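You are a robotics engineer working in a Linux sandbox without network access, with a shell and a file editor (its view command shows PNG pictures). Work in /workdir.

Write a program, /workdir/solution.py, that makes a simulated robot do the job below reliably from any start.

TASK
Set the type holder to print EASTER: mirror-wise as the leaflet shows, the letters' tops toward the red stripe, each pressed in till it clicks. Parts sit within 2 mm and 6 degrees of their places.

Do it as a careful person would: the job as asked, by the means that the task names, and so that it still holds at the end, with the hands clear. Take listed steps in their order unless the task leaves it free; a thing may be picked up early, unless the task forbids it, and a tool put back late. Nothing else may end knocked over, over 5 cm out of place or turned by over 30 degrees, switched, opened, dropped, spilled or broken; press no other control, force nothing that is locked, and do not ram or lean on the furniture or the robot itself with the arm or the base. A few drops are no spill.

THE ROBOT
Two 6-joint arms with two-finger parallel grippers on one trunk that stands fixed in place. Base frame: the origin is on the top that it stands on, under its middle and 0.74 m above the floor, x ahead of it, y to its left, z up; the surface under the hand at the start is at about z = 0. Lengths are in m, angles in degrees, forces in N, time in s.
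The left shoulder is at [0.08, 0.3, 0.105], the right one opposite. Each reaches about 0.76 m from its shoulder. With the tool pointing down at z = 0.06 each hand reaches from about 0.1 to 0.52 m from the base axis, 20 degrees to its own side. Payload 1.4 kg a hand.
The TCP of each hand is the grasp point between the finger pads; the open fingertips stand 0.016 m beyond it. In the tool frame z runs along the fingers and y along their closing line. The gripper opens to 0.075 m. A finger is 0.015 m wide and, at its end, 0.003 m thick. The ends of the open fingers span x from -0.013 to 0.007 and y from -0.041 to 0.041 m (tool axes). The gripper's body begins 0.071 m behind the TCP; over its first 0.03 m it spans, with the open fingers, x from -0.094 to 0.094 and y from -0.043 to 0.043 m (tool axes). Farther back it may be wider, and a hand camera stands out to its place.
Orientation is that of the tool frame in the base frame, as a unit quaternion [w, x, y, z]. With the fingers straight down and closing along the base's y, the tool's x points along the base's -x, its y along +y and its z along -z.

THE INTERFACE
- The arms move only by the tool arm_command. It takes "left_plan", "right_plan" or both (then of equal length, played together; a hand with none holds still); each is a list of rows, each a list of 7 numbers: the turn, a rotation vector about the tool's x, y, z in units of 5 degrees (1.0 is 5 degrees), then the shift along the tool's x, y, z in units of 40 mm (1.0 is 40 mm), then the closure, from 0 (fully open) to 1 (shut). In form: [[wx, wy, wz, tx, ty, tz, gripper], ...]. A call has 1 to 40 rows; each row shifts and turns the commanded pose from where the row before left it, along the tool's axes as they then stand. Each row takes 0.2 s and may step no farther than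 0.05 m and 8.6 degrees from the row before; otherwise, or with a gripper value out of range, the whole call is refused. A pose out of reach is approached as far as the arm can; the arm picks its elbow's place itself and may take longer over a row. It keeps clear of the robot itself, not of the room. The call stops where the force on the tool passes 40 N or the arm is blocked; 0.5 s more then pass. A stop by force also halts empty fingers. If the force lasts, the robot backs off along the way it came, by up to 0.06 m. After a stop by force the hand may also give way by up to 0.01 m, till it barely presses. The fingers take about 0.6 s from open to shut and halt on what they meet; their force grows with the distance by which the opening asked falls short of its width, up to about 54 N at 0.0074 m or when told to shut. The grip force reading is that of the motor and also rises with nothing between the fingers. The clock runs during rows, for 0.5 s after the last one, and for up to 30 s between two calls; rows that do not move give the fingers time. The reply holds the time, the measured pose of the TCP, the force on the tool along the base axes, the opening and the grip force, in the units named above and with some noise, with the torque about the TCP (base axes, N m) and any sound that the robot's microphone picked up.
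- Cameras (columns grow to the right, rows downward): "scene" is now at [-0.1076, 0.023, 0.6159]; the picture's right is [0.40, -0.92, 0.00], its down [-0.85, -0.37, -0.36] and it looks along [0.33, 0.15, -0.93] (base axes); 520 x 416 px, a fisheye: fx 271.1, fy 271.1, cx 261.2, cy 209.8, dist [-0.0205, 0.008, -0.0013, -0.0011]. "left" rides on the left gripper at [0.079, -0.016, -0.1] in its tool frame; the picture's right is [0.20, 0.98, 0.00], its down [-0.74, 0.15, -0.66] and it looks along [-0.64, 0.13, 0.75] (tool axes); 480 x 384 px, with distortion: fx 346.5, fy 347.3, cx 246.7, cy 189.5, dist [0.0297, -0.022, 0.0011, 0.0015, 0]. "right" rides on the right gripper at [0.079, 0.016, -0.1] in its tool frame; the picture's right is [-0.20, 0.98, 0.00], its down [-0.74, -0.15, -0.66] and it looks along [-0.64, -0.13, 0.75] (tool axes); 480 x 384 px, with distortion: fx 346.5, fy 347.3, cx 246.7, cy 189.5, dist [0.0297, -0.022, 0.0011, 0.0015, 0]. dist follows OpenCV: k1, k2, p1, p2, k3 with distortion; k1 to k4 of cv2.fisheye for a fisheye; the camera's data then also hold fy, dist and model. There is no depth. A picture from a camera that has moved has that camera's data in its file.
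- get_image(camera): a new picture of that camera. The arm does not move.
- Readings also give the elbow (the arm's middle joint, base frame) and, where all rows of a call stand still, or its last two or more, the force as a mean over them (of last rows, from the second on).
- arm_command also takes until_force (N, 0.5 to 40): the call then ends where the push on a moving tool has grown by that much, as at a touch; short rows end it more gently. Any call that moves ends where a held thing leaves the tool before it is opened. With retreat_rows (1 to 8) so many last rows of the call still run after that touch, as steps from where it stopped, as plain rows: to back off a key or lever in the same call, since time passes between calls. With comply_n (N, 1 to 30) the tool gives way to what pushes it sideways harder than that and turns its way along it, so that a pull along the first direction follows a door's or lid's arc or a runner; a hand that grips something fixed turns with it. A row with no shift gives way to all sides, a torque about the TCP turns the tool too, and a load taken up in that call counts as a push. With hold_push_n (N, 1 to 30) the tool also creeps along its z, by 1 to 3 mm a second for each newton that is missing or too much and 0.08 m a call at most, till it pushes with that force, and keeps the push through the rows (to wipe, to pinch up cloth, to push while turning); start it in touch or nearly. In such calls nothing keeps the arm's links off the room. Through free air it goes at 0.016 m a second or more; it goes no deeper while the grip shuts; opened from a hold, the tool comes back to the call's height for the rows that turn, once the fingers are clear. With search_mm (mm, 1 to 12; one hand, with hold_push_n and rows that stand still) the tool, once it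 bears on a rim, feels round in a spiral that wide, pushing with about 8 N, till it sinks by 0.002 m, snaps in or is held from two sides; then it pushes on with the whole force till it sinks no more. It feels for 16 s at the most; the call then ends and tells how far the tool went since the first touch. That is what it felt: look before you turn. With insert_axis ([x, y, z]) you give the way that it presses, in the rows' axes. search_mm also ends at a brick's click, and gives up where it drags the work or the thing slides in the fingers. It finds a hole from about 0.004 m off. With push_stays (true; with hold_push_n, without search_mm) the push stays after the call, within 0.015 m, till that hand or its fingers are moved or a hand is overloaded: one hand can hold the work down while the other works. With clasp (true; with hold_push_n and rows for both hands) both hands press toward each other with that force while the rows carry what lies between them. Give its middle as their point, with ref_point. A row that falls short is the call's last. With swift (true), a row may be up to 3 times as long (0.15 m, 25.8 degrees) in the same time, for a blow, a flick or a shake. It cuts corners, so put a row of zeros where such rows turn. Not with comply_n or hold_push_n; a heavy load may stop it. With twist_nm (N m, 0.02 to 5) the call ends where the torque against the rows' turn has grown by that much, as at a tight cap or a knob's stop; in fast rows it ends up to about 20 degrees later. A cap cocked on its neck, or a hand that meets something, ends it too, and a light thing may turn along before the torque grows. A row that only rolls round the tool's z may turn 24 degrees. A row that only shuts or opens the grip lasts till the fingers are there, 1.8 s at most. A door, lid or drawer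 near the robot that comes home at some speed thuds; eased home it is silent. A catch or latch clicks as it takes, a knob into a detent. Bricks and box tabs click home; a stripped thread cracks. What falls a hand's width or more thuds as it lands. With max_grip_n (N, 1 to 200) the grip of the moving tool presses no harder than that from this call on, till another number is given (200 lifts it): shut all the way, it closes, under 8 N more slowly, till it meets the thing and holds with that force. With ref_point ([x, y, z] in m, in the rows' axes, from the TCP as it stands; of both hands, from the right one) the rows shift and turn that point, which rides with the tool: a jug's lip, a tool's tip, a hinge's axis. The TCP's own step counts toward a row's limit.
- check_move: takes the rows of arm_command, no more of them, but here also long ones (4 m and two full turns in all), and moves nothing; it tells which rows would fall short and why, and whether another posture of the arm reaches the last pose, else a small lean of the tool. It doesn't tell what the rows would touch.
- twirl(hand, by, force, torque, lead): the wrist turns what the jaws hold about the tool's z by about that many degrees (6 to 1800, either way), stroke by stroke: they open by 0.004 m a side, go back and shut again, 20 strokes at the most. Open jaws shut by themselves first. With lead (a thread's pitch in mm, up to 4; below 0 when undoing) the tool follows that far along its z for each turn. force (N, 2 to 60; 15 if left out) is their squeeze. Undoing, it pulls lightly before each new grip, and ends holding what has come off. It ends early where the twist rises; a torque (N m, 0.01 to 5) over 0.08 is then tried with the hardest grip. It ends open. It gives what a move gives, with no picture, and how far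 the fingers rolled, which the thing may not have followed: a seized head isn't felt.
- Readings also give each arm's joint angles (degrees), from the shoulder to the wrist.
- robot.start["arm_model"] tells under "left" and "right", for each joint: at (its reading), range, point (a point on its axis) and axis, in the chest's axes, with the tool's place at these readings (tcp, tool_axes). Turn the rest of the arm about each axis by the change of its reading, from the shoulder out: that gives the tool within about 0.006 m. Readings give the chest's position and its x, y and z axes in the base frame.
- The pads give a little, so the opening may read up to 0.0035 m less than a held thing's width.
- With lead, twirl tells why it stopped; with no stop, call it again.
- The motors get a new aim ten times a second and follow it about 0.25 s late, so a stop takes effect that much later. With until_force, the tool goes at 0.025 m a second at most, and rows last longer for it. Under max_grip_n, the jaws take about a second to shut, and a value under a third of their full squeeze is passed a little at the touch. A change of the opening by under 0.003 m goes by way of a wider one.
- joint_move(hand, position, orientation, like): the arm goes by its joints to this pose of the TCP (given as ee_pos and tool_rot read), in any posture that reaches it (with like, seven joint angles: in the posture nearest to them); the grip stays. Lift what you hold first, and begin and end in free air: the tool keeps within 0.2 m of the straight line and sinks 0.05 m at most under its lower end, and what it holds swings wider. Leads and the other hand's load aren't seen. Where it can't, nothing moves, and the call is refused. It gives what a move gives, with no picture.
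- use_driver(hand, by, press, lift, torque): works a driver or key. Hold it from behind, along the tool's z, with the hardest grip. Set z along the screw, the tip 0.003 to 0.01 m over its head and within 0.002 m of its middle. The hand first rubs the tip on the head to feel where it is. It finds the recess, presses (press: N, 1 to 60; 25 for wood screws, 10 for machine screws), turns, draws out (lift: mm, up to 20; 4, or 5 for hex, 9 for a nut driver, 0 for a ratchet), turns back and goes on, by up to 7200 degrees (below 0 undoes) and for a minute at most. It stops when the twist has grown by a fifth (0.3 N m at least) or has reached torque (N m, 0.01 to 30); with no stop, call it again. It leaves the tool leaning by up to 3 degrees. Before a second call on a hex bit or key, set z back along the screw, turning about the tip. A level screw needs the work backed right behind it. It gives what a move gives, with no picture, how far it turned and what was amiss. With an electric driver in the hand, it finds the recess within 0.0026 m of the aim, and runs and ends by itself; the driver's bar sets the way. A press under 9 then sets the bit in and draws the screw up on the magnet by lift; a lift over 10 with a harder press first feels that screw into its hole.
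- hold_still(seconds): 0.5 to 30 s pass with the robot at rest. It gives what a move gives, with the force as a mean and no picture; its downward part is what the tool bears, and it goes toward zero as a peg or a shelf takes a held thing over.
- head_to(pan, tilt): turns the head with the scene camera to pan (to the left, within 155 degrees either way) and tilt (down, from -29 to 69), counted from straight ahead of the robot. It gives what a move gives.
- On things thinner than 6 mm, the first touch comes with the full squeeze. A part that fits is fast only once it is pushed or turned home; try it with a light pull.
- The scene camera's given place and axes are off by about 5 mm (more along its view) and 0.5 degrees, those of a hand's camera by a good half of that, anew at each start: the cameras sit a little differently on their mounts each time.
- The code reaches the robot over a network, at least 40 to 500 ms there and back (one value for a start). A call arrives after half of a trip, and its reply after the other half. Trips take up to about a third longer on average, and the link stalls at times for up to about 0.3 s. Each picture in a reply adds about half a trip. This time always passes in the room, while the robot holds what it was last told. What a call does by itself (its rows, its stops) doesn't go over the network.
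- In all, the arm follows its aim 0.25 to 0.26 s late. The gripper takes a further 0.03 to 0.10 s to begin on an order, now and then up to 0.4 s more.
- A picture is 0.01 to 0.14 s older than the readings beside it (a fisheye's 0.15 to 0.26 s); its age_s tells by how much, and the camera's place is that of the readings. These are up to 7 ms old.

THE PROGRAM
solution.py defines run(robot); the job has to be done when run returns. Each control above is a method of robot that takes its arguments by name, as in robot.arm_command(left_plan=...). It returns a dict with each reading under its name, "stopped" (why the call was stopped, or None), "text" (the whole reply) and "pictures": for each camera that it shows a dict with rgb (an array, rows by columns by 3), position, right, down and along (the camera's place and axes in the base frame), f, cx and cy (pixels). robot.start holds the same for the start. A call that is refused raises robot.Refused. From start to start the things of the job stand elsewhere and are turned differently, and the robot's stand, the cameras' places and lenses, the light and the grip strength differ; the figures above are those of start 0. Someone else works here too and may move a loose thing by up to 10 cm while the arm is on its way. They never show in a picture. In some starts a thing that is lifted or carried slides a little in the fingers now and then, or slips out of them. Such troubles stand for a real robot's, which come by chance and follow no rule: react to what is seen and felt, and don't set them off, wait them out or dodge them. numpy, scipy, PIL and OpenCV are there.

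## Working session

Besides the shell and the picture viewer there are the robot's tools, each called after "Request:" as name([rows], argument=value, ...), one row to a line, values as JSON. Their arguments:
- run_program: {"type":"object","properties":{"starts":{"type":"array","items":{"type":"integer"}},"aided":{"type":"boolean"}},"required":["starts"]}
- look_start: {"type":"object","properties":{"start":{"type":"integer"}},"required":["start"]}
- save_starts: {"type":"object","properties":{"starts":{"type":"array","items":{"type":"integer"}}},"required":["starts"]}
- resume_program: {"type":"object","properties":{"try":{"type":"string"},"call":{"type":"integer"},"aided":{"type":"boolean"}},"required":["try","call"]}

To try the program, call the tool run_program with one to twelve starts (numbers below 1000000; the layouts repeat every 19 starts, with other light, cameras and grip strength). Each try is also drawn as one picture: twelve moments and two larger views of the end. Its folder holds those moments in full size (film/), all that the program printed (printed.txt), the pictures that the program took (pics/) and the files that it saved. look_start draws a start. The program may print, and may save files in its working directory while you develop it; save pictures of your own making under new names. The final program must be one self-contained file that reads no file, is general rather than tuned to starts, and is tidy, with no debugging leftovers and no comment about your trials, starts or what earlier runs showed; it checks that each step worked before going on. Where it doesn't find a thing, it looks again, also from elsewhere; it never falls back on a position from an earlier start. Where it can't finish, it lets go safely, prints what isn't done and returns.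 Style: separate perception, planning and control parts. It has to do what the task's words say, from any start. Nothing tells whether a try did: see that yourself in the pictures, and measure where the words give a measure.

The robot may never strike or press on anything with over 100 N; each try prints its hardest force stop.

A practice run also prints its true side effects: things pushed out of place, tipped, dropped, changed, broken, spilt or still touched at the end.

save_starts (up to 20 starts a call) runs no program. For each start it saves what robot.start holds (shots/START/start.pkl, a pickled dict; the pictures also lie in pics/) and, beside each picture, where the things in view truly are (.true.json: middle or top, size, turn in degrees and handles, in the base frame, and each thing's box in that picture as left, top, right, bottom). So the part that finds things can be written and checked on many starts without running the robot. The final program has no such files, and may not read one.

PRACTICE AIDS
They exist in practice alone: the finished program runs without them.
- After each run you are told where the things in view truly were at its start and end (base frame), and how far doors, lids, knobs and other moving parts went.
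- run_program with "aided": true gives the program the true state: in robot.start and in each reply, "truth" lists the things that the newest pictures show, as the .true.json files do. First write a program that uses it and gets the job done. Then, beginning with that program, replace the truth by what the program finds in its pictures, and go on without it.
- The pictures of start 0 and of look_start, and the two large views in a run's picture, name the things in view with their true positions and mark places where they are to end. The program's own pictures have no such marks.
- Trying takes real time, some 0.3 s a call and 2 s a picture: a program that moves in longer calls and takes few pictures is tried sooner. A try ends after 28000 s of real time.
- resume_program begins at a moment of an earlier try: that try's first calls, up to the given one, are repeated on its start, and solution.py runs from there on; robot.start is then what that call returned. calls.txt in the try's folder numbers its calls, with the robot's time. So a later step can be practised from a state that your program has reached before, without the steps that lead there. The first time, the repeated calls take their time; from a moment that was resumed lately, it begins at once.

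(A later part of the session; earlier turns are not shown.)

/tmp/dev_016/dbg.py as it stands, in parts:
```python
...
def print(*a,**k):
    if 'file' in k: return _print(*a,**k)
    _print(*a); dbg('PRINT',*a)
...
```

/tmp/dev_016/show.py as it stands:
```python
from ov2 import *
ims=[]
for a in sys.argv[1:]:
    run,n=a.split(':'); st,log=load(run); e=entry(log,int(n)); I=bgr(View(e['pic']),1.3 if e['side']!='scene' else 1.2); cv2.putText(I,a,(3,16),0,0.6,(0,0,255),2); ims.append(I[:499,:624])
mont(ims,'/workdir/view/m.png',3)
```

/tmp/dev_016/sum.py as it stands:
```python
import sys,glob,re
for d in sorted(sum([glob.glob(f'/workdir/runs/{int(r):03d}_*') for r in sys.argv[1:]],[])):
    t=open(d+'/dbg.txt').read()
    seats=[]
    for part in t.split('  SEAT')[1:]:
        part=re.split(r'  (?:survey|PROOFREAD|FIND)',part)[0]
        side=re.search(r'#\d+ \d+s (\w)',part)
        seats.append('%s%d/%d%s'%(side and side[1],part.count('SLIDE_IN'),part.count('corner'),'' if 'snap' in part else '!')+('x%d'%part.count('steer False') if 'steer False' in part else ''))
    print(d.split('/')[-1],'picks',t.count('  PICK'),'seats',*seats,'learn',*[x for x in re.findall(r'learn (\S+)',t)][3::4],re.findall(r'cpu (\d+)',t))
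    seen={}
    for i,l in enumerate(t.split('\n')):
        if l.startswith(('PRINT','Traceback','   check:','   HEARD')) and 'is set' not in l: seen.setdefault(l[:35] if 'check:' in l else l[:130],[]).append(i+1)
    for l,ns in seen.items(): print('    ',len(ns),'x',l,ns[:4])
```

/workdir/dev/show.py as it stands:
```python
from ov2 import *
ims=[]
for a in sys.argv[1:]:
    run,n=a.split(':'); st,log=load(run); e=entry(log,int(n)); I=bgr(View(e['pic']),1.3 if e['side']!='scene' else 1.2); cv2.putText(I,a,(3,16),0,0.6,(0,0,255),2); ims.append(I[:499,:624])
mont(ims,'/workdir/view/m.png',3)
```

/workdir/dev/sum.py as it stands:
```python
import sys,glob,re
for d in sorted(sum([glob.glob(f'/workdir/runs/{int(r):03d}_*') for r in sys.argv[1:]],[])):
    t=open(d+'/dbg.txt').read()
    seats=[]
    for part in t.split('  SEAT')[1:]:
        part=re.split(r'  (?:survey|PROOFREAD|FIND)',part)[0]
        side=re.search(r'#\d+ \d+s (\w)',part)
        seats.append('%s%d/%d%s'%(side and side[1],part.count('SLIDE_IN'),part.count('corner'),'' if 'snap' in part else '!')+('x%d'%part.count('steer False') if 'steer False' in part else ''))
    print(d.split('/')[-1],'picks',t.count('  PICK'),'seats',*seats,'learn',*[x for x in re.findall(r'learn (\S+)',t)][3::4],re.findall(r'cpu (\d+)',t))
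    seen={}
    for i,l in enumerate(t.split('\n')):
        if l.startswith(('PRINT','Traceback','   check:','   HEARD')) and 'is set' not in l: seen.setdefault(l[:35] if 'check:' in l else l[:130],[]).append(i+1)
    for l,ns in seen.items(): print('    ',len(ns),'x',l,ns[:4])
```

Request:
run_program(starts=[105,124,96,98,99,103,110,112,95,108,104,97])

```text
start 105: the program ran to its end; ended at 650 s after 355 calls; force stops 0; side effects: none; picture: runs/018_start105/film.png
truly, at the start (base frame, m): letter e block middle [0.352, 0.018, 0.02], turned 47.0 degrees; letter a block middle [0.248, -0.084, 0.02], turned 54.0 degrees; letter s block middle [0.386, -0.063, 0.02], turned -43.0 degrees; letter e block middle [0.228, 0.118, 0.018], turned 43.0 degrees; letter r block middle [0.346, 0.075, 0.02], turned 121.0 degrees; letter y block middle [0.39, -0.385, 0.02], turned -90.0 degrees; letter p block middle [0.295, -0.32, 0.02], turned -90.0 degrees; project board middle [0.34, -0.17, 0.003], turned -90.0 degrees; type holder middle [0.315, -0.17, 0.017], turned -90.0 degrees; letter stamp leaflet middle [0.582, -0.158, 0.133], turned -93.0 degrees
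truly, at the end (base frame, m): letter e block middle [0.315, -0.237, 0.034], turned -90.0 degrees; letter a block middle [0.315, -0.21, 0.034], turned -90.0 degrees; letter s block middle [0.315, -0.183, 0.034], turned -90.0 degrees; letter t block middle [0.315, -0.156, 0.034], turned -90.0 degrees; letter e block middle [0.315, -0.129, 0.034], turned -90.0 degrees; letter r block middle [0.315, -0.102, 0.034], turned -90.0 degrees; egg-shaped soap middle [0.27, 0.49, 0.009], turned -170.0 degrees; letter p block middle [0.295, -0.32, 0.02], turned -90.0 degrees; letter y block middle [0.39, -0.385, 0.02], turned -90.0 degrees; type holder middle [0.315, -0.17, 0.017], turned -90.0 degrees; project board middle [0.34, -0.17, 0.003], turned -90.0 degrees
Setback with the E: the E is not where it was
EASTER is set: each letter clicked in and was seen in its slot.

start 124: the program ran to its end; ended at 596 s after 351 calls; force stops 0; side effects: none; picture: runs/018_start124/film.png
truly, at the start (base frame, m): letter e block middle [0.352, 0.018, 0.02], turned 47.0 degrees; letter a block middle [0.248, -0.084, 0.02], turned 54.0 degrees; letter s block middle [0.386, -0.063, 0.02], turned -43.0 degrees; letter e block middle [0.228, 0.118, 0.018], turned 43.0 degrees; letter r block middle [0.346, 0.075, 0.02], turned 121.0 degrees; letter y block middle [0.39, -0.385, 0.02], turned -90.0 degrees; letter p block middle [0.295, -0.32, 0.02], turned -90.0 degrees; project board middle [0.34, -0.17, 0.003], turned -90.0 degrees; type holder middle [0.315, -0.17, 0.017], turned -90.0 degrees; letter stamp leaflet middle [0.582, -0.158, 0.133], turned -93.0 degrees
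truly, at the end (base frame, m): letter e block middle [0.316, -0.238, 0.034], turned -90.0 degrees; letter a block middle [0.316, -0.211, 0.034], turned -90.0 degrees; letter s block middle [0.316, -0.184, 0.034], turned 90.0 degrees; letter t block middle [0.316, -0.157, 0.034], turned -90.0 degrees; letter e block middle [0.316, -0.13, 0.034], turned -90.0 degrees; letter r block middle [0.316, -0.103, 0.034], turned -90.0 degrees; egg-shaped soap middle [0.27, 0.49, 0.009], turned -170.0 degrees; letter p block middle [0.295, -0.32, 0.02], turned -90.0 degrees; letter y block middle [0.39, -0.385, 0.02], turned -90.0 degrees; type holder middle [0.316, -0.17, 0.017], turned -90.0 degrees; project board middle [0.34, -0.17, 0.003], turned -90.0 degrees
Setback with the T: the T slipped out of the fingers
Setback with the T: the T slipped out of the fingers
EASTER is set: each letter clicked in and was seen in its slot.

start 96: the program ran to its end; ended at 545 s after 315 calls; force stops 0; side effects: none; picture: runs/018_start96/film.png
truly, at the start (base frame, m): letter e block middle [0.342, 0.241, 0.014], turned -134.0 degrees; letter a block middle [0.383, -0.062, 0.02], turned 34.0 degrees; letter s block middle [0.374, -0.014, 0.02], turned -17.0 degrees; letter t block middle [0.262, -0.063, 0.02], turned 179.0 degrees; letter e block middle [0.189, 0.051, 0.011], turned -163.0 degrees; letter r block middle [0.421, -0.109, 0.02], turned -88.0 degrees; letter y block middle [0.39, -0.285, 0.02], turned -90.0 degrees; letter p block middle [0.295, -0.22, 0.02], turned -90.0 degrees; project board middle [0.34, -0.07, 0.003], turned -90.0 degrees; type holder middle [0.315, -0.07, 0.017], turned -90.0 degrees; letter stamp leaflet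 middle [0.603, -0.114, 0.133], turned -87.0 degrees; egg-shaped soap middle [0.27, 0.59, 0.009], turned -170.0 degrees; glue bottle middle [0.68, -0.55, 0.088], turned -110.0 degrees; masking tape middle [0.57, -0.63, 0.013], turned 110.0 degrees
truly, at the end (base frame, m): letter e block middle [0.315, -0.03, 0.034], turned -89.0 degrees; letter a block middle [0.315, -0.111, 0.034], turned -89.0 degrees; letter s block middle [0.315, -0.084, 0.034], turned 90.0 degrees; letter t block middle [0.315, -0.057, 0.034], turned -89.0 degrees; letter e block middle [0.315, -0.138, 0.034], turned -90.0 degrees; letter r block middle [0.315, -0.003, 0.034], turned -89.0 degrees; letter y block middle [0.39, -0.285, 0.02], turned -90.0 degrees; letter p block middle [0.295, -0.22, 0.02], turned -90.0 degrees; type holder middle [0.315, -0.07, 0.017], turned -90.0 degrees; masking tape middle [0.57, -0.63, 0.013], turned 110.0 degrees; project board middle [0.34, -0.07, 0.003], turned -90.0 degrees
Setback with the A: the A is not where it was
EASTER is set: each letter clicked in and was seen in its slot.

start 98: the program ran to its end; ended at 512 s after 303 calls; force stops 0; side effects: none; picture: runs/018_start98/film.png
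truly, at the start (base frame, m): letter e block middle [0.247, 0.107, 0.02], turned -70.0 degrees; letter a block middle [0.451, -0.292, 0.02], turned 148.0 degrees; letter s block middle [0.391, -0.185, 0.02], turned -101.0 degrees; letter t block middle [0.44, -0.038, 0.02], turned 154.0 degrees; letter e block middle [0.226, 0.157, 0.02], turned 106.0 degrees; letter r block middle [0.187, -0.134, 0.011], turned 165.0 degrees; letter y block middle [0.39, -0.335, 0.02], turned -90.0 degrees; letter p block middle [0.295, -0.27, 0.02], turned -90.0 degrees; project board middle [0.34, -0.12, 0.003], turned -90.0 degrees; type holder middle [0.315, -0.12, 0.017], turned -90.0 degrees; letter stamp leaflet middle [0.609, -0.133, 0.133], turned -95.0 degrees; egg-shaped soap middle [0.27, 0.54, 0.009], turned -170.0 degrees; glue bottle middle [0.68, -0.6, 0.088], turned -110.0 degrees
truly, at the end (base frame, m): letter e block middle [0.314, -0.188, 0.034], turned -90.0 degrees; letter a block middle [0.314, -0.161, 0.034], turned -89.0 degrees; letter s block middle [0.315, -0.134, 0.034], turned -91.0 degrees; letter t block middle [0.315, -0.107, 0.034], turned -91.0 degrees; letter e block middle [0.315, -0.08, 0.034], turned -90.0 degrees; letter r block middle [0.315, -0.053, 0.034], turned -91.0 degrees; egg-shaped soap middle [0.27, 0.54, 0.009], turned -170.0 degrees; letter p block middle [0.295, -0.27, 0.02], turned -90.0 degrees; letter y block middle [0.39, -0.335, 0.02], turned -90.0 degrees; type holder middle [0.315, -0.12, 0.017], turned -90.0 degrees; project board middle [0.34, -0.12, 0.003], turned -90.0 degrees; masking tape middle [0.57, -0.68, 0.013], turned 110.0 degrees
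EASTER is set: each letter clicked in and was seen in its slot.

start 99: the program ran to its end; ended at 545 s after 320 calls; force stops 0; side effects: none; picture: runs/018_start99/film.png
truly, at the start (base frame, m): letter e block middle [0.38, -0.159, 0.02], turned -91.0 degrees; letter a block middle [0.251, -0.229, 0.02], turned 50.0 degrees; letter s block middle [0.387, 0.224, 0.014], turned -75.0 degrees; letter t block middle [0.453, -0.145, 0.02], turned -9.0 degrees; letter e block middle [0.384, -0.078, 0.02], turned 110.0 degrees; letter r block middle [0.35, 0.138, 0.02], turned -115.0 degrees; letter y block middle [0.39, -0.285, 0.02], turned -90.0 degrees; letter p block middle [0.295, -0.22, 0.02], turned -90.0 degrees; letter stamp leaflet middle [0.595, -0.143, 0.133], turned -89.0 degrees; project board middle [0.34, -0.07, 0.003], turned -90.0 degrees; type holder middle [0.315, -0.07, 0.017], turned -90.0 degrees; egg-shaped soap middle [0.27, 0.59, 0.009], turned -170.0 degrees; glue bottle middle [0.68, -0.55, 0.088], turned -110.0 degrees; masking tape middle [0.57, -0.63, 0.013], turned 110.0 degrees
truly, at the end (base frame, m): letter e block middle [0.315, -0.029, 0.034], turned -89.0 degrees; letter a block middle [0.314, -0.11, 0.034], turned -89.0 degrees; letter s block middle [0.315, -0.083, 0.034], turned -89.0 degrees; letter t block middle [0.315, -0.056, 0.034], turned -90.0 degrees; letter e block middle [0.314, -0.137, 0.034], turned -90.0 degrees; letter r block middle [0.315, -0.002, 0.034], turned -91.0 degrees; letter y block middle [0.39, -0.285, 0.02], turned -90.0 degrees; letter p block middle [0.295, -0.22, 0.02], turned -90.0 degrees; masking tape middle [0.57, -0.63, 0.013], turned 110.0 degrees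; type holder middle [0.315, -0.07, 0.017], turned -90.0 degrees; project board middle [0.34, -0.07, 0.003], turned -90.0 degrees
Setback with the A: no hand can take the A
Setback with the A: no hand can take the A
EASTER is set: each letter clicked in and was seen in its slot.

start 103: the program ran to its end; ended at 613 s after 305 calls; force stops 0; side effects: none; picture: runs/018_start103/film.png
truly, at the start (base frame, m): letter e block middle [0.191, 0.133, 0.02], turned 74.0 degrees; letter s block middle [0.34, -0.141, 0.02], turned -106.0 degrees; letter t block middle [0.15, -0.015, 0.011], turned 13.0 degrees; letter e block middle [0.217, 0.209, 0.014], turned 176.0 degrees; letter r block middle [0.377, 0.049, 0.02], turned 60.0 degrees; letter y block middle [0.34, -0.335, 0.02], turned -90.0 degrees; letter stamp leaflet middle [0.553, -0.191, 0.133], turned -90.0 degrees; letter p block middle [0.245, -0.27, 0.02], turned -90.0 degrees; project board middle [0.29, -0.12, 0.003], turned -90.0 degrees; type holder middle [0.265, -0.12, 0.017], turned -90.0 degrees; egg-shaped soap middle [0.22, 0.54, 0.009], turned -170.0 degrees; glue bottle middle [0.63, -0.6, 0.088], turned -110.0 degrees
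truly, at the end (base frame, m): letter e block middle [0.264, -0.187, 0.034], turned -91.0 degrees; letter a block middle [0.264, -0.16, 0.034], turned -90.0 degrees; letter s block middle [0.264, -0.133, 0.034], turned -90.0 degrees; letter t block middle [0.264, -0.106, 0.034], turned -90.0 degrees; letter e block middle [0.265, -0.079, 0.034], turned -90.0 degrees; letter r block middle [0.265, -0.052, 0.034], turned -90.0 degrees; letter y block middle [0.34, -0.335, 0.02], turned -90.0 degrees; letter p block middle [0.245, -0.27, 0.02], turned -90.0 degrees; type holder middle [0.264, -0.12, 0.017], turned -90.0 degrees; project board middle [0.29, -0.12, 0.003], turned -90.0 degrees; masking tape middle [0.52, -0.68, 0.013], turned 110.0 degrees; letter stamp leaflet middle [0.553, -0.191, 0.133], turned -90.0 degrees; glue bottle middle [0.63, -0.6, 0.088], turned -110.0 degrees
EASTER is set: each letter clicked in and was seen in its slot.

start 110: the program ran to its end; ended at 484 s after 288 calls; force stops 0; side effects: none; picture: runs/018_start110/film.png
truly, at the start (base frame, m): letter e block middle [0.394, 0.152, 0.014], turned 144.0 degrees; letter s block middle [0.185, -0.174, 0.02], turned 68.0 degrees; letter t block middle [0.345, -0.2, 0.02], turned -19.0 degrees; letter e block middle [0.078, -0.15, 0.014], turned -26.0 degrees; letter r block middle [0.389, -0.126, 0.02], turned 170.0 degrees; letter y block middle [0.34, -0.385, 0.02], turned -90.0 degrees; letter p block middle [0.245, -0.32, 0.02], turned -90.0 degrees; project board middle [0.29, -0.17, 0.003], turned -90.0 degrees; type holder middle [0.265, -0.17, 0.017], turned -90.0 degrees; letter stamp leaflet middle [0.553, -0.072, 0.133], turned -88.0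 degrees; egg-shaped soap middle [0.22, 0.49, 0.009], turned -170.0 degrees; glue bottle middle [0.63, -0.65, 0.088], turned -110.0 degrees
truly, at the end (base frame, m): letter e block middle [0.266, -0.129, 0.034], turned -91.0 degrees; letter a block middle [0.265, -0.21, 0.034], turned -90.0 degrees; letter s block middle [0.265, -0.183, 0.034], turned 89.0 degrees; letter t block middle [0.265, -0.156, 0.034], turned -91.0 degrees; letter e block middle [0.264, -0.237, 0.034], turned -91.0 degrees; letter r block middle [0.266, -0.102, 0.034], turned -90.0 degrees; egg-shaped soap middle [0.22, 0.49, 0.009], turned -170.0 degrees; letter p block middle [0.245, -0.32, 0.02], turned -90.0 degrees; letter y block middle [0.34, -0.385, 0.02], turned -90.0 degrees; type holder middle [0.265, -0.169, 0.017], turned -91.0 degrees; project board middle [0.29, -0.17, 0.003], turned -90.0 degrees; masking tape middle [0.52, -0.73, 0.013], turned 110.0 degrees
EASTER is set: each letter clicked in and was seen in its slot.

start 112: the program ran to its end; ended at 582 s after 488 calls; force stops 1, the hardest at 42 N; side effects: none; picture: runs/018_start112/film.png
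truly, at the start (base frame, m): letter e block middle [0.109, 0.061, 0.017], turned -116.0 degrees; letter a block middle [0.351, -0.244, 0.02], turned 148.0 degrees; letter s block middle [0.098, -0.041, 0.011], turned 164.0 degrees; letter t block middle [0.277, -0.123, 0.02], turned 31.0 degrees; letter e block middle [0.348, -0.071, 0.02], turned 96.0 degrees; letter r block middle [0.125, 0.009, 0.02], turned 119.0 degrees; letter y block middle [0.29, -0.335, 0.02], turned -90.0 degrees; letter stamp leaflet middle [0.493, -0.157, 0.133], turned -89.0 degrees; letter p block middle [0.195, -0.27, 0.02], turned -90.0 degrees; project board middle [0.24, -0.12, 0.003], turned -90.0 degrees; type holder middle [0.215, -0.12, 0.017], turned -90.0 degrees; egg-shaped soap middle [0.17, 0.54, 0.009], turned -170.0 degrees; glue bottle middle [0.58, -0.6, 0.088], turned -110.0 degrees
truly, at the end (base frame, m): letter e block middle [0.109, 0.061, 0.017], turned -115.0 degrees; letter a block middle [0.215, -0.161, 0.034], turned -90.0 degrees; letter s block middle [0.215, -0.134, 0.034], turned 90.0 degrees; letter t block middle [0.216, -0.107, 0.034], turned -90.0 degrees; letter e block middle [0.215, -0.188, 0.034], turned -90.0 degrees; letter r block middle [0.188, 0.023, 0.02], turned 113.0 degrees; egg-shaped soap middle [0.17, 0.54, 0.009], turned -170.0 degrees; letter y block middle [0.29, -0.335, 0.02], turned -90.0 degrees; letter p block middle [0.195, -0.27, 0.02], turned -90.0 degrees; type holder middle [0.215, -0.12, 0.017], turned -90.0 degrees; masking tape middle [0.47, -0.68, 0.013], turned 110.0 degrees; project board middle [0.24, -0.12, 0.003], turned -90.0 degrees; glue bottle middle [0.58, -0.6, 0.088], turned -110.0 degrees; letter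 stamp leaflet middle [0.494, -0.162, 0.133], turned -89.0 degrees
 with the E: a place is out of the left arm's reach
Setback with the E: a place is out of the left arm's reach
Setback with the E: a place is out of the left arm's reach
Setback with the E: a place is out of the left arm's reach
Setback with the E: a place is out of the left arm's reach
Setback with the E: a place is out of the left arm's reach
Setback with the E: a place is out of the left arm's reach
Setback with the E: a place is out of the left arm's reach
Setback with the R: a place is out of the left arm's reach
Setback with the R: a place is out of the left arm's reach
Setback with the R: a place is out of the left arm's reach
Setback with the R: a place is out of the left arm's reach
Setback with the R: a place is out of the left arm's reach
Setback with the R: a place is out of the left arm's reach
Setback with the R: a place is out of the left arm's reach
Setback with the R: a place is out of the left arm's reach
Setback with the R: a place is out of the left arm's reach
Setback with the E: a place is out of the left arm's reach
Setback with the E: a place is out of the left arm's reach
Setback with the E: a place is out of the left arm's reach
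Setback with the E: a place is out of the left arm's reach
Setback with the E: a place is out of the left arm's reach
Setback with the E: a place is out of the left arm's reach
Setback with the E: a place is out of the left arm's reach
Setback with the E: a place is out of the left arm's reach
Setback with the E: a place is out of the left arm's reach
Setback with the R: a place is out of the left arm's reach
Setback with the R: a place is out of the left arm's reach
Setback with the R: a place is out of the left arm's reach
Setback with the R: a place is out of the left arm's reach
Setback with the R: a place is out of the left arm's reach
Setback with the R: a place is out of the left arm's reach
Setback with the R: a place is out of the left arm's reach
Setback with the R: a place is out of the left arm's reach
Setback with the R: a place is out of the left arm's reach
Setback: a place is out of the left arm's reach
Setback: a place is out of the left arm's reach
Setback: a place is out of the left arm's reach
Setback: a place is out of the left arm's reach
Not done: letter 5 (E), not set.
Not done: letter 6 (R), not set.
Not done: letter 1 (E), not seen in its slot.
Not done: letter 2 (A), not seen in its slot.
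Not done: letter 3 (S), not seen in its slot.
Not done: letter 4 (T), not seen in its slot.

start 95: the program ran to its end; ended at 571 s after 334 calls; force stops 0; side effects: none; picture: runs/018_start95/film.png
truly, at the start (base frame, m): letter e block middle [0.199, 0.233, 0.02], turned -18.0 degrees; letter a block middle [0.19, 0.088, 0.02], turned -138.0 degrees; letter s block middle [0.185, -0.109, 0.02], turned -142.0 degrees; letter t block middle [0.376, -0.135, 0.02], turned 75.0 degrees; letter e block middle [0.084, 0.041, 0.014], turned -96.0 degrees; letter r block middle [0.29, 0.152, 0.02], turned -53.0 degrees; letter y block middle [0.34, -0.235, 0.02], turned -90.0 degrees; letter p block middle [0.245, -0.17, 0.02], turned -90.0 degrees; letter stamp leaflet middle [0.557, 0.078, 0.133], turned -93.0 degrees; glue bottle middle [0.63, -0.5, 0.088], turned -110.0 degrees; project board middle [0.29, -0.02, 0.003], turned -90.0 degrees; type holder middle [0.265, -0.02, 0.017], turned -90.0 degrees; masking tape middle [0.52, -0.58, 0.013], turned 110.0 degrees; egg-shaped soap middle [0.22, 0.64, 0.009], turned -170.0 degrees
truly, at the end (base frame, m): letter e block middle [0.263, 0.021, 0.034], turned -91.0 degrees; letter a block middle [0.261, -0.06, 0.034], turned -91.0 degrees; letter s block middle [0.262, -0.033, 0.034], turned -91.0 degrees; letter t block middle [0.262, -0.006, 0.034], turned -91.0 degrees; letter e block middle [0.261, -0.087, 0.034], turned -91.0 degrees; letter r block middle [0.263, 0.048, 0.034], turned -91.0 degrees; letter y block middle [0.34, -0.235, 0.02], turned -90.0 degrees; letter p block middle [0.245, -0.17, 0.02], turned -90.0 degrees; masking tape middle [0.52, -0.58,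 0.013], turned 110.0 degrees; glue bottle middle [0.63, -0.5, 0.088], turned -110.0 degrees; type holder middle [0.262, -0.02, 0.017], turned -91.0 degrees
Setback with the E: the holder is not where it was
EASTER is set: each letter clicked in and was seen in its slot.

start 108: the program ran to its end; ended at 441 s after 252 calls; force stops 0; side effects: none; picture: runs/018_start108/film.png
truly, at the start (base frame, m): letter e block middle [0.185, -0.132, 0.02], turned -50.0 degrees; letter a block middle [0.156, -0.226, 0.017], turned -127.0 degrees; letter s block middle [0.384, -0.174, 0.02], turned -137.0 degrees; letter e block middle [0.353, -0.091, 0.02], turned 126.0 degrees; letter r block middle [0.185, 0.072, 0.02], turned -153.0 degrees; letter y block middle [0.34, -0.385, 0.02], turned -90.0 degrees; letter p block middle [0.245, -0.32, 0.02], turned -90.0 degrees; letter stamp leaflet middle [0.559, -0.186, 0.133], turned -97.0 degrees; project board middle [0.29, -0.17, 0.003], turned -90.0 degrees; type holder middle [0.265, -0.17, 0.017], turned -90.0 degrees; egg-shaped soap middle [0.22, 0.49, 0.009], turned -170.0 degrees; glue bottle middle [0.63, -0.65, 0.088], turned -110.0 degrees
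truly, at the end (base frame, m): letter e block middle [0.265, -0.237, 0.034], turned -90.0 degrees; letter a block middle [0.265, -0.21, 0.034], turned -90.0 degrees; letter s block middle [0.265, -0.183, 0.034], turned -91.0 degrees; letter t block middle [0.266, -0.156, 0.034], turned -90.0 degrees; letter e block middle [0.266, -0.129, 0.034], turned -91.0 degrees; letter r block middle [0.266, -0.102, 0.034], turned -90.0 degrees; egg-shaped soap middle [0.22, 0.49, 0.009], turned -170.0 degrees; letter p block middle [0.245, -0.32, 0.02], turned -90.0 degrees; letter y block middle [0.34, -0.385, 0.02], turned -90.0 degrees; type holder middle [0.266, -0.169, 0.017], turned -90.0 degrees; project board middle [0.29, -0.17, 0.003], turned -90.0 degrees; masking tape middle [0.52, -0.73, 0.013], turned 110.0 degrees; letter stamp leaflet middle [0.559, -0.186, 0.133], turned -97.0 degrees
EASTER is set: each letter clicked in and was seen in its slot.

start 104: the program ran to its end; ended at 379 s after 219 calls; force stops 0; side effects: none; picture: runs/018_start104/film.png
truly, at the start (base frame, m): letter e block middle [0.233, -0.194, 0.02], turned 173.0 degrees; letter a block middle [0.205, -0.297, 0.017], turned 121.0 degrees; letter s block middle [0.435, -0.188, 0.02], turned 87.0 degrees; letter e block middle [0.431, 0.04, 0.02], turned -137.0 degrees; letter r block middle [0.28, -0.005, 0.02], turned -8.0 degrees; project board middle [0.34, -0.22, 0.003], turned -90.0 degrees; type holder middle [0.315, -0.22, 0.017], turned -90.0 degrees; letter p block middle [0.295, -0.37, 0.02], turned -90.0 degrees; letter y block middle [0.39, -0.435, 0.02], turned -90.0 degrees; letter stamp leaflet middle [0.575, -0.28, 0.133], turned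 -91.0 degrees; egg-shaped soap middle [0.27, 0.44, 0.009], turned -170.0 degrees
truly, at the end (base frame, m): letter e block middle [0.315, -0.287, 0.034], turned -90.0 degrees; letter a block middle [0.315, -0.26, 0.034], turned -90.0 degrees; letter s block middle [0.315, -0.233, 0.034], turned 89.0 degrees; letter t block middle [0.315, -0.206, 0.034], turned -91.0 degrees; letter e block middle [0.315, -0.179, 0.034], turned -90.0 degrees; letter r block middle [0.315, -0.152, 0.034], turned -90.0 degrees; egg-shaped soap middle [0.27, 0.44, 0.009], turned -170.0 degrees; letter p block middle [0.295, -0.37, 0.02], turned -90.0 degrees; letter y block middle [0.39, -0.435, 0.02], turned -90.0 degrees; type holder middle [0.315, -0.22, 0.017], turned -90.0 degrees; project board middle [0.34, -0.22, 0.003], turned -90.0 degrees; letter stamp leaflet middle [0.575, -0.28, 0.133], turned -91.0 degrees
EASTER is set: each letter clicked in and was seen in its slot.

start 97: the program ran to its end; ended at 599 s after 302 calls; force stops 0; side effects: none; picture: runs/018_start97/film.png
truly, at the start (base frame, m): letter e block middle [0.257, -0.169, 0.02], turned -151.0 degrees; letter a block middle [0.403, -0.083, 0.02], turned 67.0 degrees; letter s block middle [0.481, 0.171, 0.011], turned -142.0 degrees; letter t block middle [0.244, -0.036, 0.02], turned -79.0 degrees; letter e block middle [0.446, -0.273, 0.02], turned 108.0 degrees; letter r block middle [0.272, 0.02, 0.02], turned 175.0 degrees; letter y block middle [0.39, -0.335, 0.02], turned -90.0 degrees; letter p block middle [0.295, -0.27, 0.02], turned -90.0 degrees; project board middle [0.34, -0.12, 0.003], turned -90.0 degrees; type holder middle [0.315, -0.12, 0.017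], turned -90.0 degrees; letter stamp leaflet middle [0.593, -0.176, 0.133], turned -93.0 degrees; egg-shaped soap middle [0.27, 0.54, 0.009], turned -170.0 degrees; glue bottle middle [0.68, -0.6, 0.088], turned -110.0 degrees; masking tape middle [0.57, -0.68, 0.013], turned 110.0 degrees
truly, at the end (base frame, m): letter e block middle [0.314, -0.186, 0.034], turned -90.0 degrees; letter a block middle [0.315, -0.159, 0.034], turned -90.0 degrees; letter s block middle [0.315, -0.132, 0.034], turned -90.0 degrees; letter t block middle [0.315, -0.105, 0.034], turned -90.0 degrees; letter e block middle [0.315, -0.078, 0.034], turned -90.0 degrees; letter r block middle [0.315, -0.051, 0.034], turned -90.0 degrees; egg-shaped soap middle [0.27, 0.54, 0.009], turned -170.0 degrees; letter p block middle [0.295, -0.27, 0.02], turned -90.0 degrees; letter y block middle [0.39, -0.335, 0.02], turned -90.0 degrees; type holder middle [0.315, -0.119, 0.017], turned -90.0 degrees; project board middle [0.34, -0.12, 0.003], turned -90.0 degrees; masking tape middle [0.57, -0.68, 0.013], turned 110.0 degrees
EASTER is set: each letter clicked in and was seen in its slot.
```

```bash
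cd /workdir; python3 dev/sum.py 18 | cut -c1-200; n=$(grep -n "PRINT" runs/018_start112/dbg.txt | head -1 | cut -d: -f1); grep -n "PRINT" runs/018_start112/dbg.txt | head -8; m=$(grep -n "force" runs/018_start112/dbg.txt | grep -v until_force | head -1 | cut -d: -f1); sed -n "$((m-22)),$((m+14))p" runs/018_start112/dbg.txt | cut -c1-330
```

```text
018_start103 picks 8 seats r1/3 r1/2 r1/3 r1/3 r1/3 l1/4 learn 0.60 0.84 ['65']
018_start104 picks 6 seats r1/3 r1/3 r1/2 r1/3 r1/3 r1/3 learn 0.58 ['68']
018_start105 picks 8 seats r1/3 r1/2 r1/3 r1/2 l1/4 r1/3 learn 0.94 0.94 ['101']
     1 x PRINT Setback with the E: the E is not where it was [353]
018_start108 picks 6 seats r1/3 r1/2 r1/3 r1/2 r1/2 r1/2 learn 0.86 ['67']
     2 x    check: right hand would fall sho [86, 97]
018_start110 picks 8 seats r1/4 r1/3 r1/3 r1/2 r1/2 r1/2 learn 0.66 1.08 ['68']
     4 x    check: right hand would fall sho [29, 30, 31, 32]
018_start112 picks 7 seats r1/3 r1/2 r1/3 r1/3 learn 0.57 0.97 ['76']
     4 x    check: right hand would fall sho [137, 138, 139, 140]
     1 x PRINT Setback with the S: a block lies where the S was to be put [175]
     1 x PRINT Setback with the E: stopped in row 17 (left hand): the force on the tool passed its limit at 42 N (the readings are from aft [429]
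     160 x    check: left hand would fall shor [430, 431, 432, 433]
     17 x PRINT Setback with the E: a place is out of the left arm's reach [435, 441, 447, 453]
     18 x PRINT Setback with the R: a place is out of the left arm's reach [483, 489, 495, 501]
     4 x PRINT Setback: a place is out of the left arm's reach [646, 652, 663, 669]
     1 x PRINT Not done: letter 5 (E), not set. [670]
     1 x PRINT Not done: letter 6 (R), not set. [671]
     1 x PRINT Not done: letter 1 (E), not seen in its slot. [672]
     1 x PRINT Not done: letter 2 (A), not seen in its slot. [673]
     1 x PRINT Not done: letter 3 (S), not seen in its slot. [674]
     1 x PRINT Not done: letter 4 (T), not seen in its slot. [675]
018_start124 picks 11 seats r1/3 r1/3 r1/3 r1/3 r1/3 r1/2 learn 0.68 1.10 ['87']
     2 x PRINT Setback with the T: the T slipped out of the fingers [253, 299]
018_start95 picks 8 seats r1/2 r1/3 r1/3 r1/2 r1/3! r1/3 l1/4 learn 1.12 0.75 ['65']
     1 x PRINT Setback with the E: the holder is not where it was [362]
018_start96 picks 10 seats r1/3 r1/3 r1/3 r1/3 r1/4 r1/2 learn 0.81 1.06 ['83']
     1 x PRINT Setback with the A: the A is not where it was [108]
018_start97 picks 8 seats r1/3 r1/2 r1/3 r1/3 r1/3 r1/3 learn 0.72 0.65 ['73']
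018_start98 picks 8 seats r1/3 r1/4 r1/2 r1/2 r1/3 r1/2 learn 0.76 1.02 ['75']
018_start99 picks 10 seats r1/3 r1/4 l1/4 r1/3 r1/4 l1/2 learn 0.65 0.79 ['83']
     2 x PRINT Setback with the A: no hand can take the A [83, 93]
175:PRINT Setback with the S: a block lies where the S was to be put
429:PRINT Setback with the E: stopped in row 17 (left hand): the force on the tool passed its limit at 42 N (the readings are from after the stop); the commanded pose is now the measured one
435:PRINT Setback with the E: a place is out of the left arm's reach
441:PRINT Setback with the E: a place is out of the left arm's reach
447:PRINT Setback with the E: a place is out of the left arm's reach
453:PRINT Setback with the E: a place is out of the left arm's reach
459:PRINT Setback with the E: a place is out of the left arm's reach
465:PRINT Setback with the E: a place is out of the left arm's reach
    #306 528s r 15  (220,-456,119 y-45 p0) F [0.0, -0.3, -0.9] gap 75.0 
   travel right (216,-456,120 y-45 p0) True [-0.4 -0.3 -0.3 -3.3  2.7  1.4]
    #308 531s l 12  (284,309,83 y45 p0) F [0.5, 1.0, -0.6] gap 74.9 
   travel left (284,306,85 y45 p0) True [-0.  -0.1  0.  -2.   1.5  2.3]
   #309 seen
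    #311 535s l 12  (217,454,119 y45 p0) F [0.8, -0.5, 0.3] gap 74.9 
   travel left (216,456,120 y45 p0) True [ 0.1 -0.1 -0.1  0.5 -2.3  0.7]
    #313 543s r 36  (146,225,114 y104 p-30) F [0.3, -1.4, 0.0] gap 75.0 
   travel right (146,226,110 y105 p-30) True [ 0.2  0.1  0.6 -0.4  0.7 -4.1]
   #314 seen
    #316 551s r 38  (221,-454,114 y-45 p0) F [0.0, 0.6, -0.2] gap 75.0 
    #317 552s r 2  (216,-454,118 y-45 p1) F [-0.7, 0.3, 0.5] gap 75.0 
   travel right (216,-456,120 y-45 p0) True [ 0.1  0.6 -0.3  0.7  1.2  2.2]
    #319 556s l 16  (430,306,85 y45 p0) F [-0.4, -1.4, -0.3] gap 74.9 
   travel left (434,306,85 y45 p0) True [-0.1 -0.   0.3  2.6  2.3 -0.2]
   #320 seen
    #322 560s l 14  (285,454,85 y45 p1) F [-0.6, -0.2, -0.5] gap 74.9 
   travel left (284,456,85 y45 p0) True [-0.2  0.6 -0.4  0.9 -2.1 -0.2]
   #323 seen
    #325 563s l 12  (136,456,83 y45 p0) F [0.5, 0.8, 1.1] gap 74.9 
   travel left (134,456,85 y45 p0) True [ 0.3 -0.4  0.1 -1.7 -1.6  1.7]
   #326 seen
    #328 568s l 21  (258,522,146 y-25 p23) F [0.6, 1.2, 0.5] gap 74.9 stopped in row 17 (left hand): the force on the tool passed its limit at 42 N (the readings are from after the stops so far: 1, the hardest at 42 N
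PRINT Setback with the E: stopped in row 17 (left hand): the force on the tool passed its limit at 42 N (the readings are from after the stop); the commanded pose is now the measured one
   check: left hand would fall short: row 1, 2, 3, 4, 5, 8, 9, 10, 11, 12, 13, 14, 15, 16, 17, 18, 19, 20, 21 (row 1: joint 4 at its end (1 is at the shoulder); short by 0.028 m and 5.0 degrees; another posture of the arm reaches the last pose)
   check: left hand would fall short: row 1, 2, 3, 4, 5, 6, 7, 8, 9, 12, 13, 14, 15, 16, 17, 18, 19, 20, 21, 22, 23, 24, 25, 26, 27, 28, 30 (row 1: joint 4 at its end (1 is at the shoulder); short by 0.032 m and 5.0 degrees; another posture of the arm reaches the last pose)
   check: left hand would fall short: row 4, 5, 6, 7, 8, 9, 10, 11, 12, 13, 15, 16 (row 4: joint 4 at its end (1 is at the shoulder); short by 0.011 m and 7.0 degrees; another posture of the arm reaches the last pose)
   check: left hand would fall short: row 1, 2, 3, 4, 5, 8, 9, 10, 11, 12, 13, 14, 15, 16, 17, 18, 19, 21, 22, 23 (row 1: joint 4 at its end (1 is at the shoulder); short by 0.028 m and 5.0 degrees; another posture of the arm reaches the last pose)
   travel left (216,456,120 y45 p0) False
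PRINT Setback with the E: a place is out of the left arm's reach
   check: left hand would fall short: row 1, 2, 3, 4, 5, 8, 9, 10, 11, 12, 13, 14, 15, 16, 17, 18, 19, 20, 21 (row 1: joint 4 at its end (1 is at the shoulder); short by 0.028 m and 5.0 degrees; another posture of the arm reaches the last pose)
   check: left hand would fall short: row 1, 2, 3, 4, 5, 6, 7, 8, 9, 12, 13, 14, 15, 16, 17, 18, 19, 20, 21, 22, 23, 24, 25, 26, 27, 28, 30 (row 1: joint 4 at its end (1 is at the shoulder); short by 0.032 m and 5.0 degrees; another posture of the arm reaches the last pose)
   check: left hand would fall short: row 4, 5, 6, 7, 8, 9, 10, 11, 12, 13, 15, 16 (row 4: joint 4 at its end (1 is at the shoulder); short by 0.011 m and 7.0 degrees; another posture of the arm reaches the last pose)
   check: left hand would fall short: row 1, 2, 3, 4, 5, 8, 9, 10, 11, 12, 13, 14, 15, 16, 17, 18, 19, 21, 22, 23 (row 1: joint 4 at its end (1 is at the shoulder); short by 0.028 m and 5.0 degrees; another posture of the arm reaches the last pose)
   travel left (216,456,120 y45 p0) False
PRINT Setback with the E: a place is out of the left arm's reach
   check: left hand would fall short: row 1, 2, 3, 4, 5, 8, 9, 10, 11, 12, 13, 14, 15, 16, 17, 18, 19, 20, 21 (row 1: joint 4 at its end (1 is at the shoulder); short by 0.028 m and 5.0 degrees; another posture of the arm reaches the last pose)
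```

View /workdir/runs/018_start112/film.png

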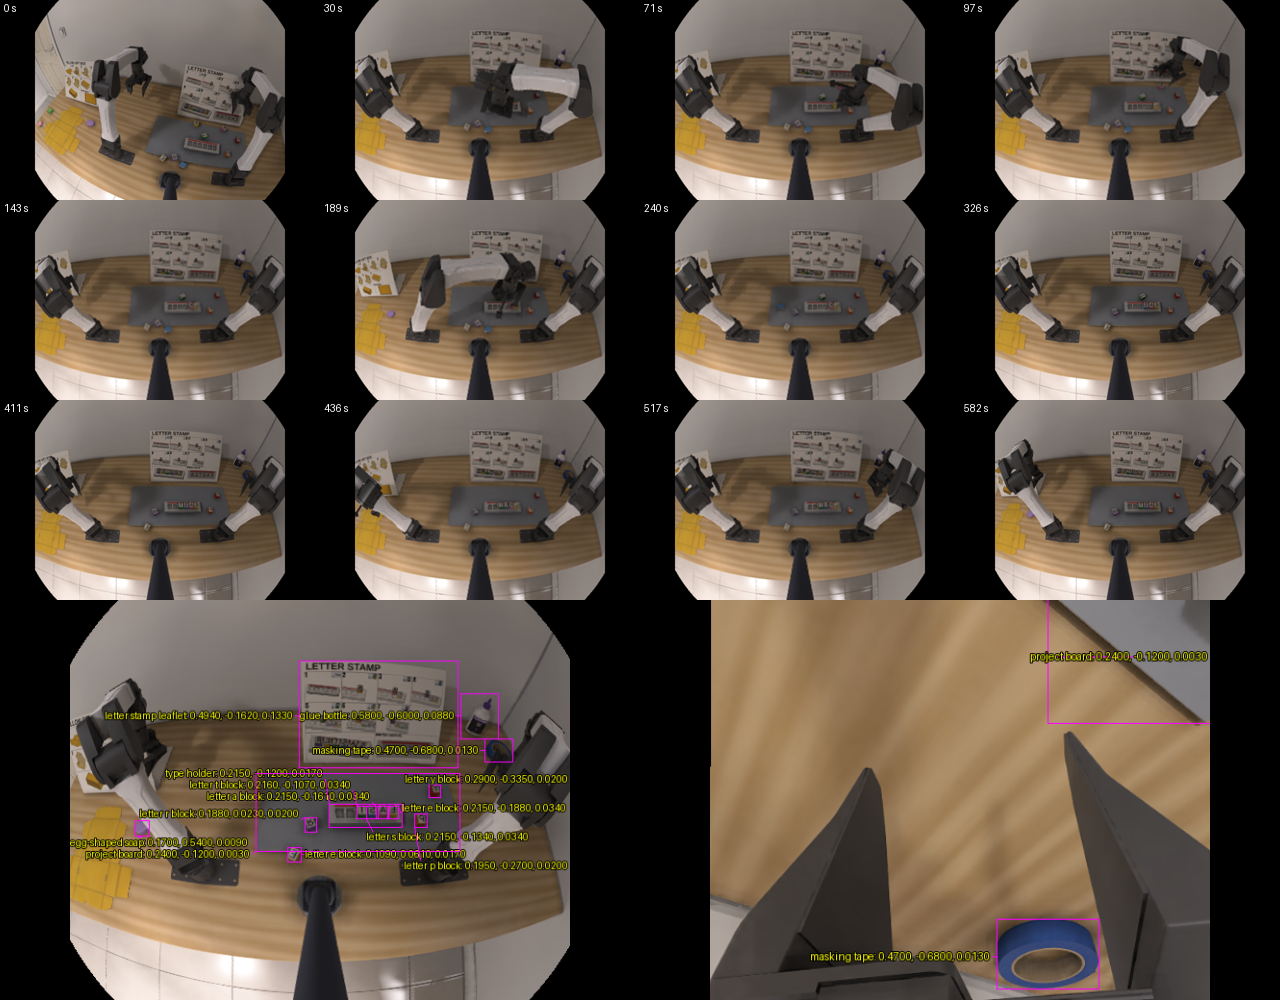

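```bash
cd /workdir; f=runs/018_start112/dbg.txt; n=$(grep -n "FIND E" $f | tail -1 | cut -d: -f1); sed -n "$((n-1)),405p" $f | grep -v "^    #" | cut -c1-200; grep "^    #" $f | awk '{ if ($0 ~ /F \[/) print }' | python3 -c "
import sys,re
for l in sys.stdin:
    m=re.search(r'F \[(.*?)\]',l); F=[float(x) for x in m[1].split(',')]
    if max(map(abs,F))>4 and 'hold_push' not in l: print(l[:150].rstrip())
"; cd dev; python3 show.py 018_start112:309 018_start112:320 018_start112:323 018_start112:326
```

```text
  survey [ -90.5  218.9 -115.1] True True Y(293,-332) S(472,-625) P(198,-265) R(187,26) R(595,-615) E(145,624)
  FIND E 
   #243 holder 0.92 250 True
  survey [ -90.4  219.  -114.7] True True Y(293,-332) S(472,-625) P(200,-265) R(595,-615) R(187,26) E(145,624)
   travel left (150,627,85 y45 p0) True [-0.1 -0.1 -0.2  1.6  0.3 -2.2]
   #247 seen
   travel left (138,623,85 y180 p0) True [-0.1  0.1  0.4  1.6 -1.4  1.8]
   #250 seen
   travel left (151,620,85 y-45 p0) True [ 0.2  0.  -0.5  0.1 -0.1  1.4]
   #253 seen
   travel left (216,456,120 y45 p0) True [-0.  -0.1  0.3 -0.1  0.5 -1.5]
   travel right (283,-154,85 y-45 p0) True [-0.3 -0.2  0.1 -3.   1.8  0.7]
   #258 seen
   travel right (134,-153,85 y-30 p0) True [ 0.  -0.1  0.4 -0.8  2.1 -0.4]
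   #261 seen
   travel right (283,-4,85 y-45 p0) True [ 0.  -0.3 -0.4  1.7 -1.9  0.4]
   #264 seen
   travel right (134,-3,85 y-30 p0) True [ 0.7  0.   0.2 -1.4  0.7 -0.3]
   #267 seen
   travel right (284,-303,85 y-30 p0) True [-0.3 -0.   0.2  0.5 -0.4  2.2]
   #270 seen Y+2.36[   0.1   -1.9  -90.   294.6 -331.1   20.2]
   travel right (216,-456,120 y-45 p0) True [-0.  -0.1 -0.3 -0.9  1.4 -0.2]
   travel left (145,-205,85 y-105 p-30) True [-0.1  0.  -0.1 -2.6  1.5 -1.4]
   #275 seen P+2.30[   0.1   -0.8  -90.5  200.7 -269.7   19.4]
   travel left (216,456,120 y45 p0) True [-0.   0.   0.3 -0.4  0.7  2. ]
   travel right (395,-170,85 y30 p-30) True [-0.2 -0.2  0.4 -1.1 -1.7 -1.9]
   #280 seen
   travel right (395,-20,85 y30 p-30) True [-0.   0.1 -0.   1.8  1.3  2.1]
   #283 seen
   travel right (274,137,85 y60 p-15) True [ 0.2 -0.1  0.1  1.   1.4 -1.2]
   #286 seen
   travel right (131,136,85 y90 p-15) True [-0.2  0.4 -0.1  2.1 -1.5  0.3]
   #289 seen
   travel right (395,-280,85 y-30 p-30) True [-0.2  0.3 -0.4  1.9  2.4 -0. ]
   #292 seen
   travel right (401,122,85 y45 p-30) True [ 0.1  0.1  0.4 -1.2 -2.5  0.7]
   #295 seen
   travel right (284,-447,85 y45 p0) True [ 0.5 -0.3 -0.3  3.2 -0.6 -1. ]
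   #298 seen
   travel right (135,-448,85 y30 p0) True [ 0.  -0.   0.  -3.4  1.   1.3]
   #301 seen
   travel right (417,-454,85 y15 p-15) True [-0.1  0.3  0.2  2.1  0.5 -0.6]
   #304 seen
    #132 226s l 6 {'until_force': 12} (217,127,37 y-90 p-40) F [-0.9, 1.4, 5.5] gap 26.1
```

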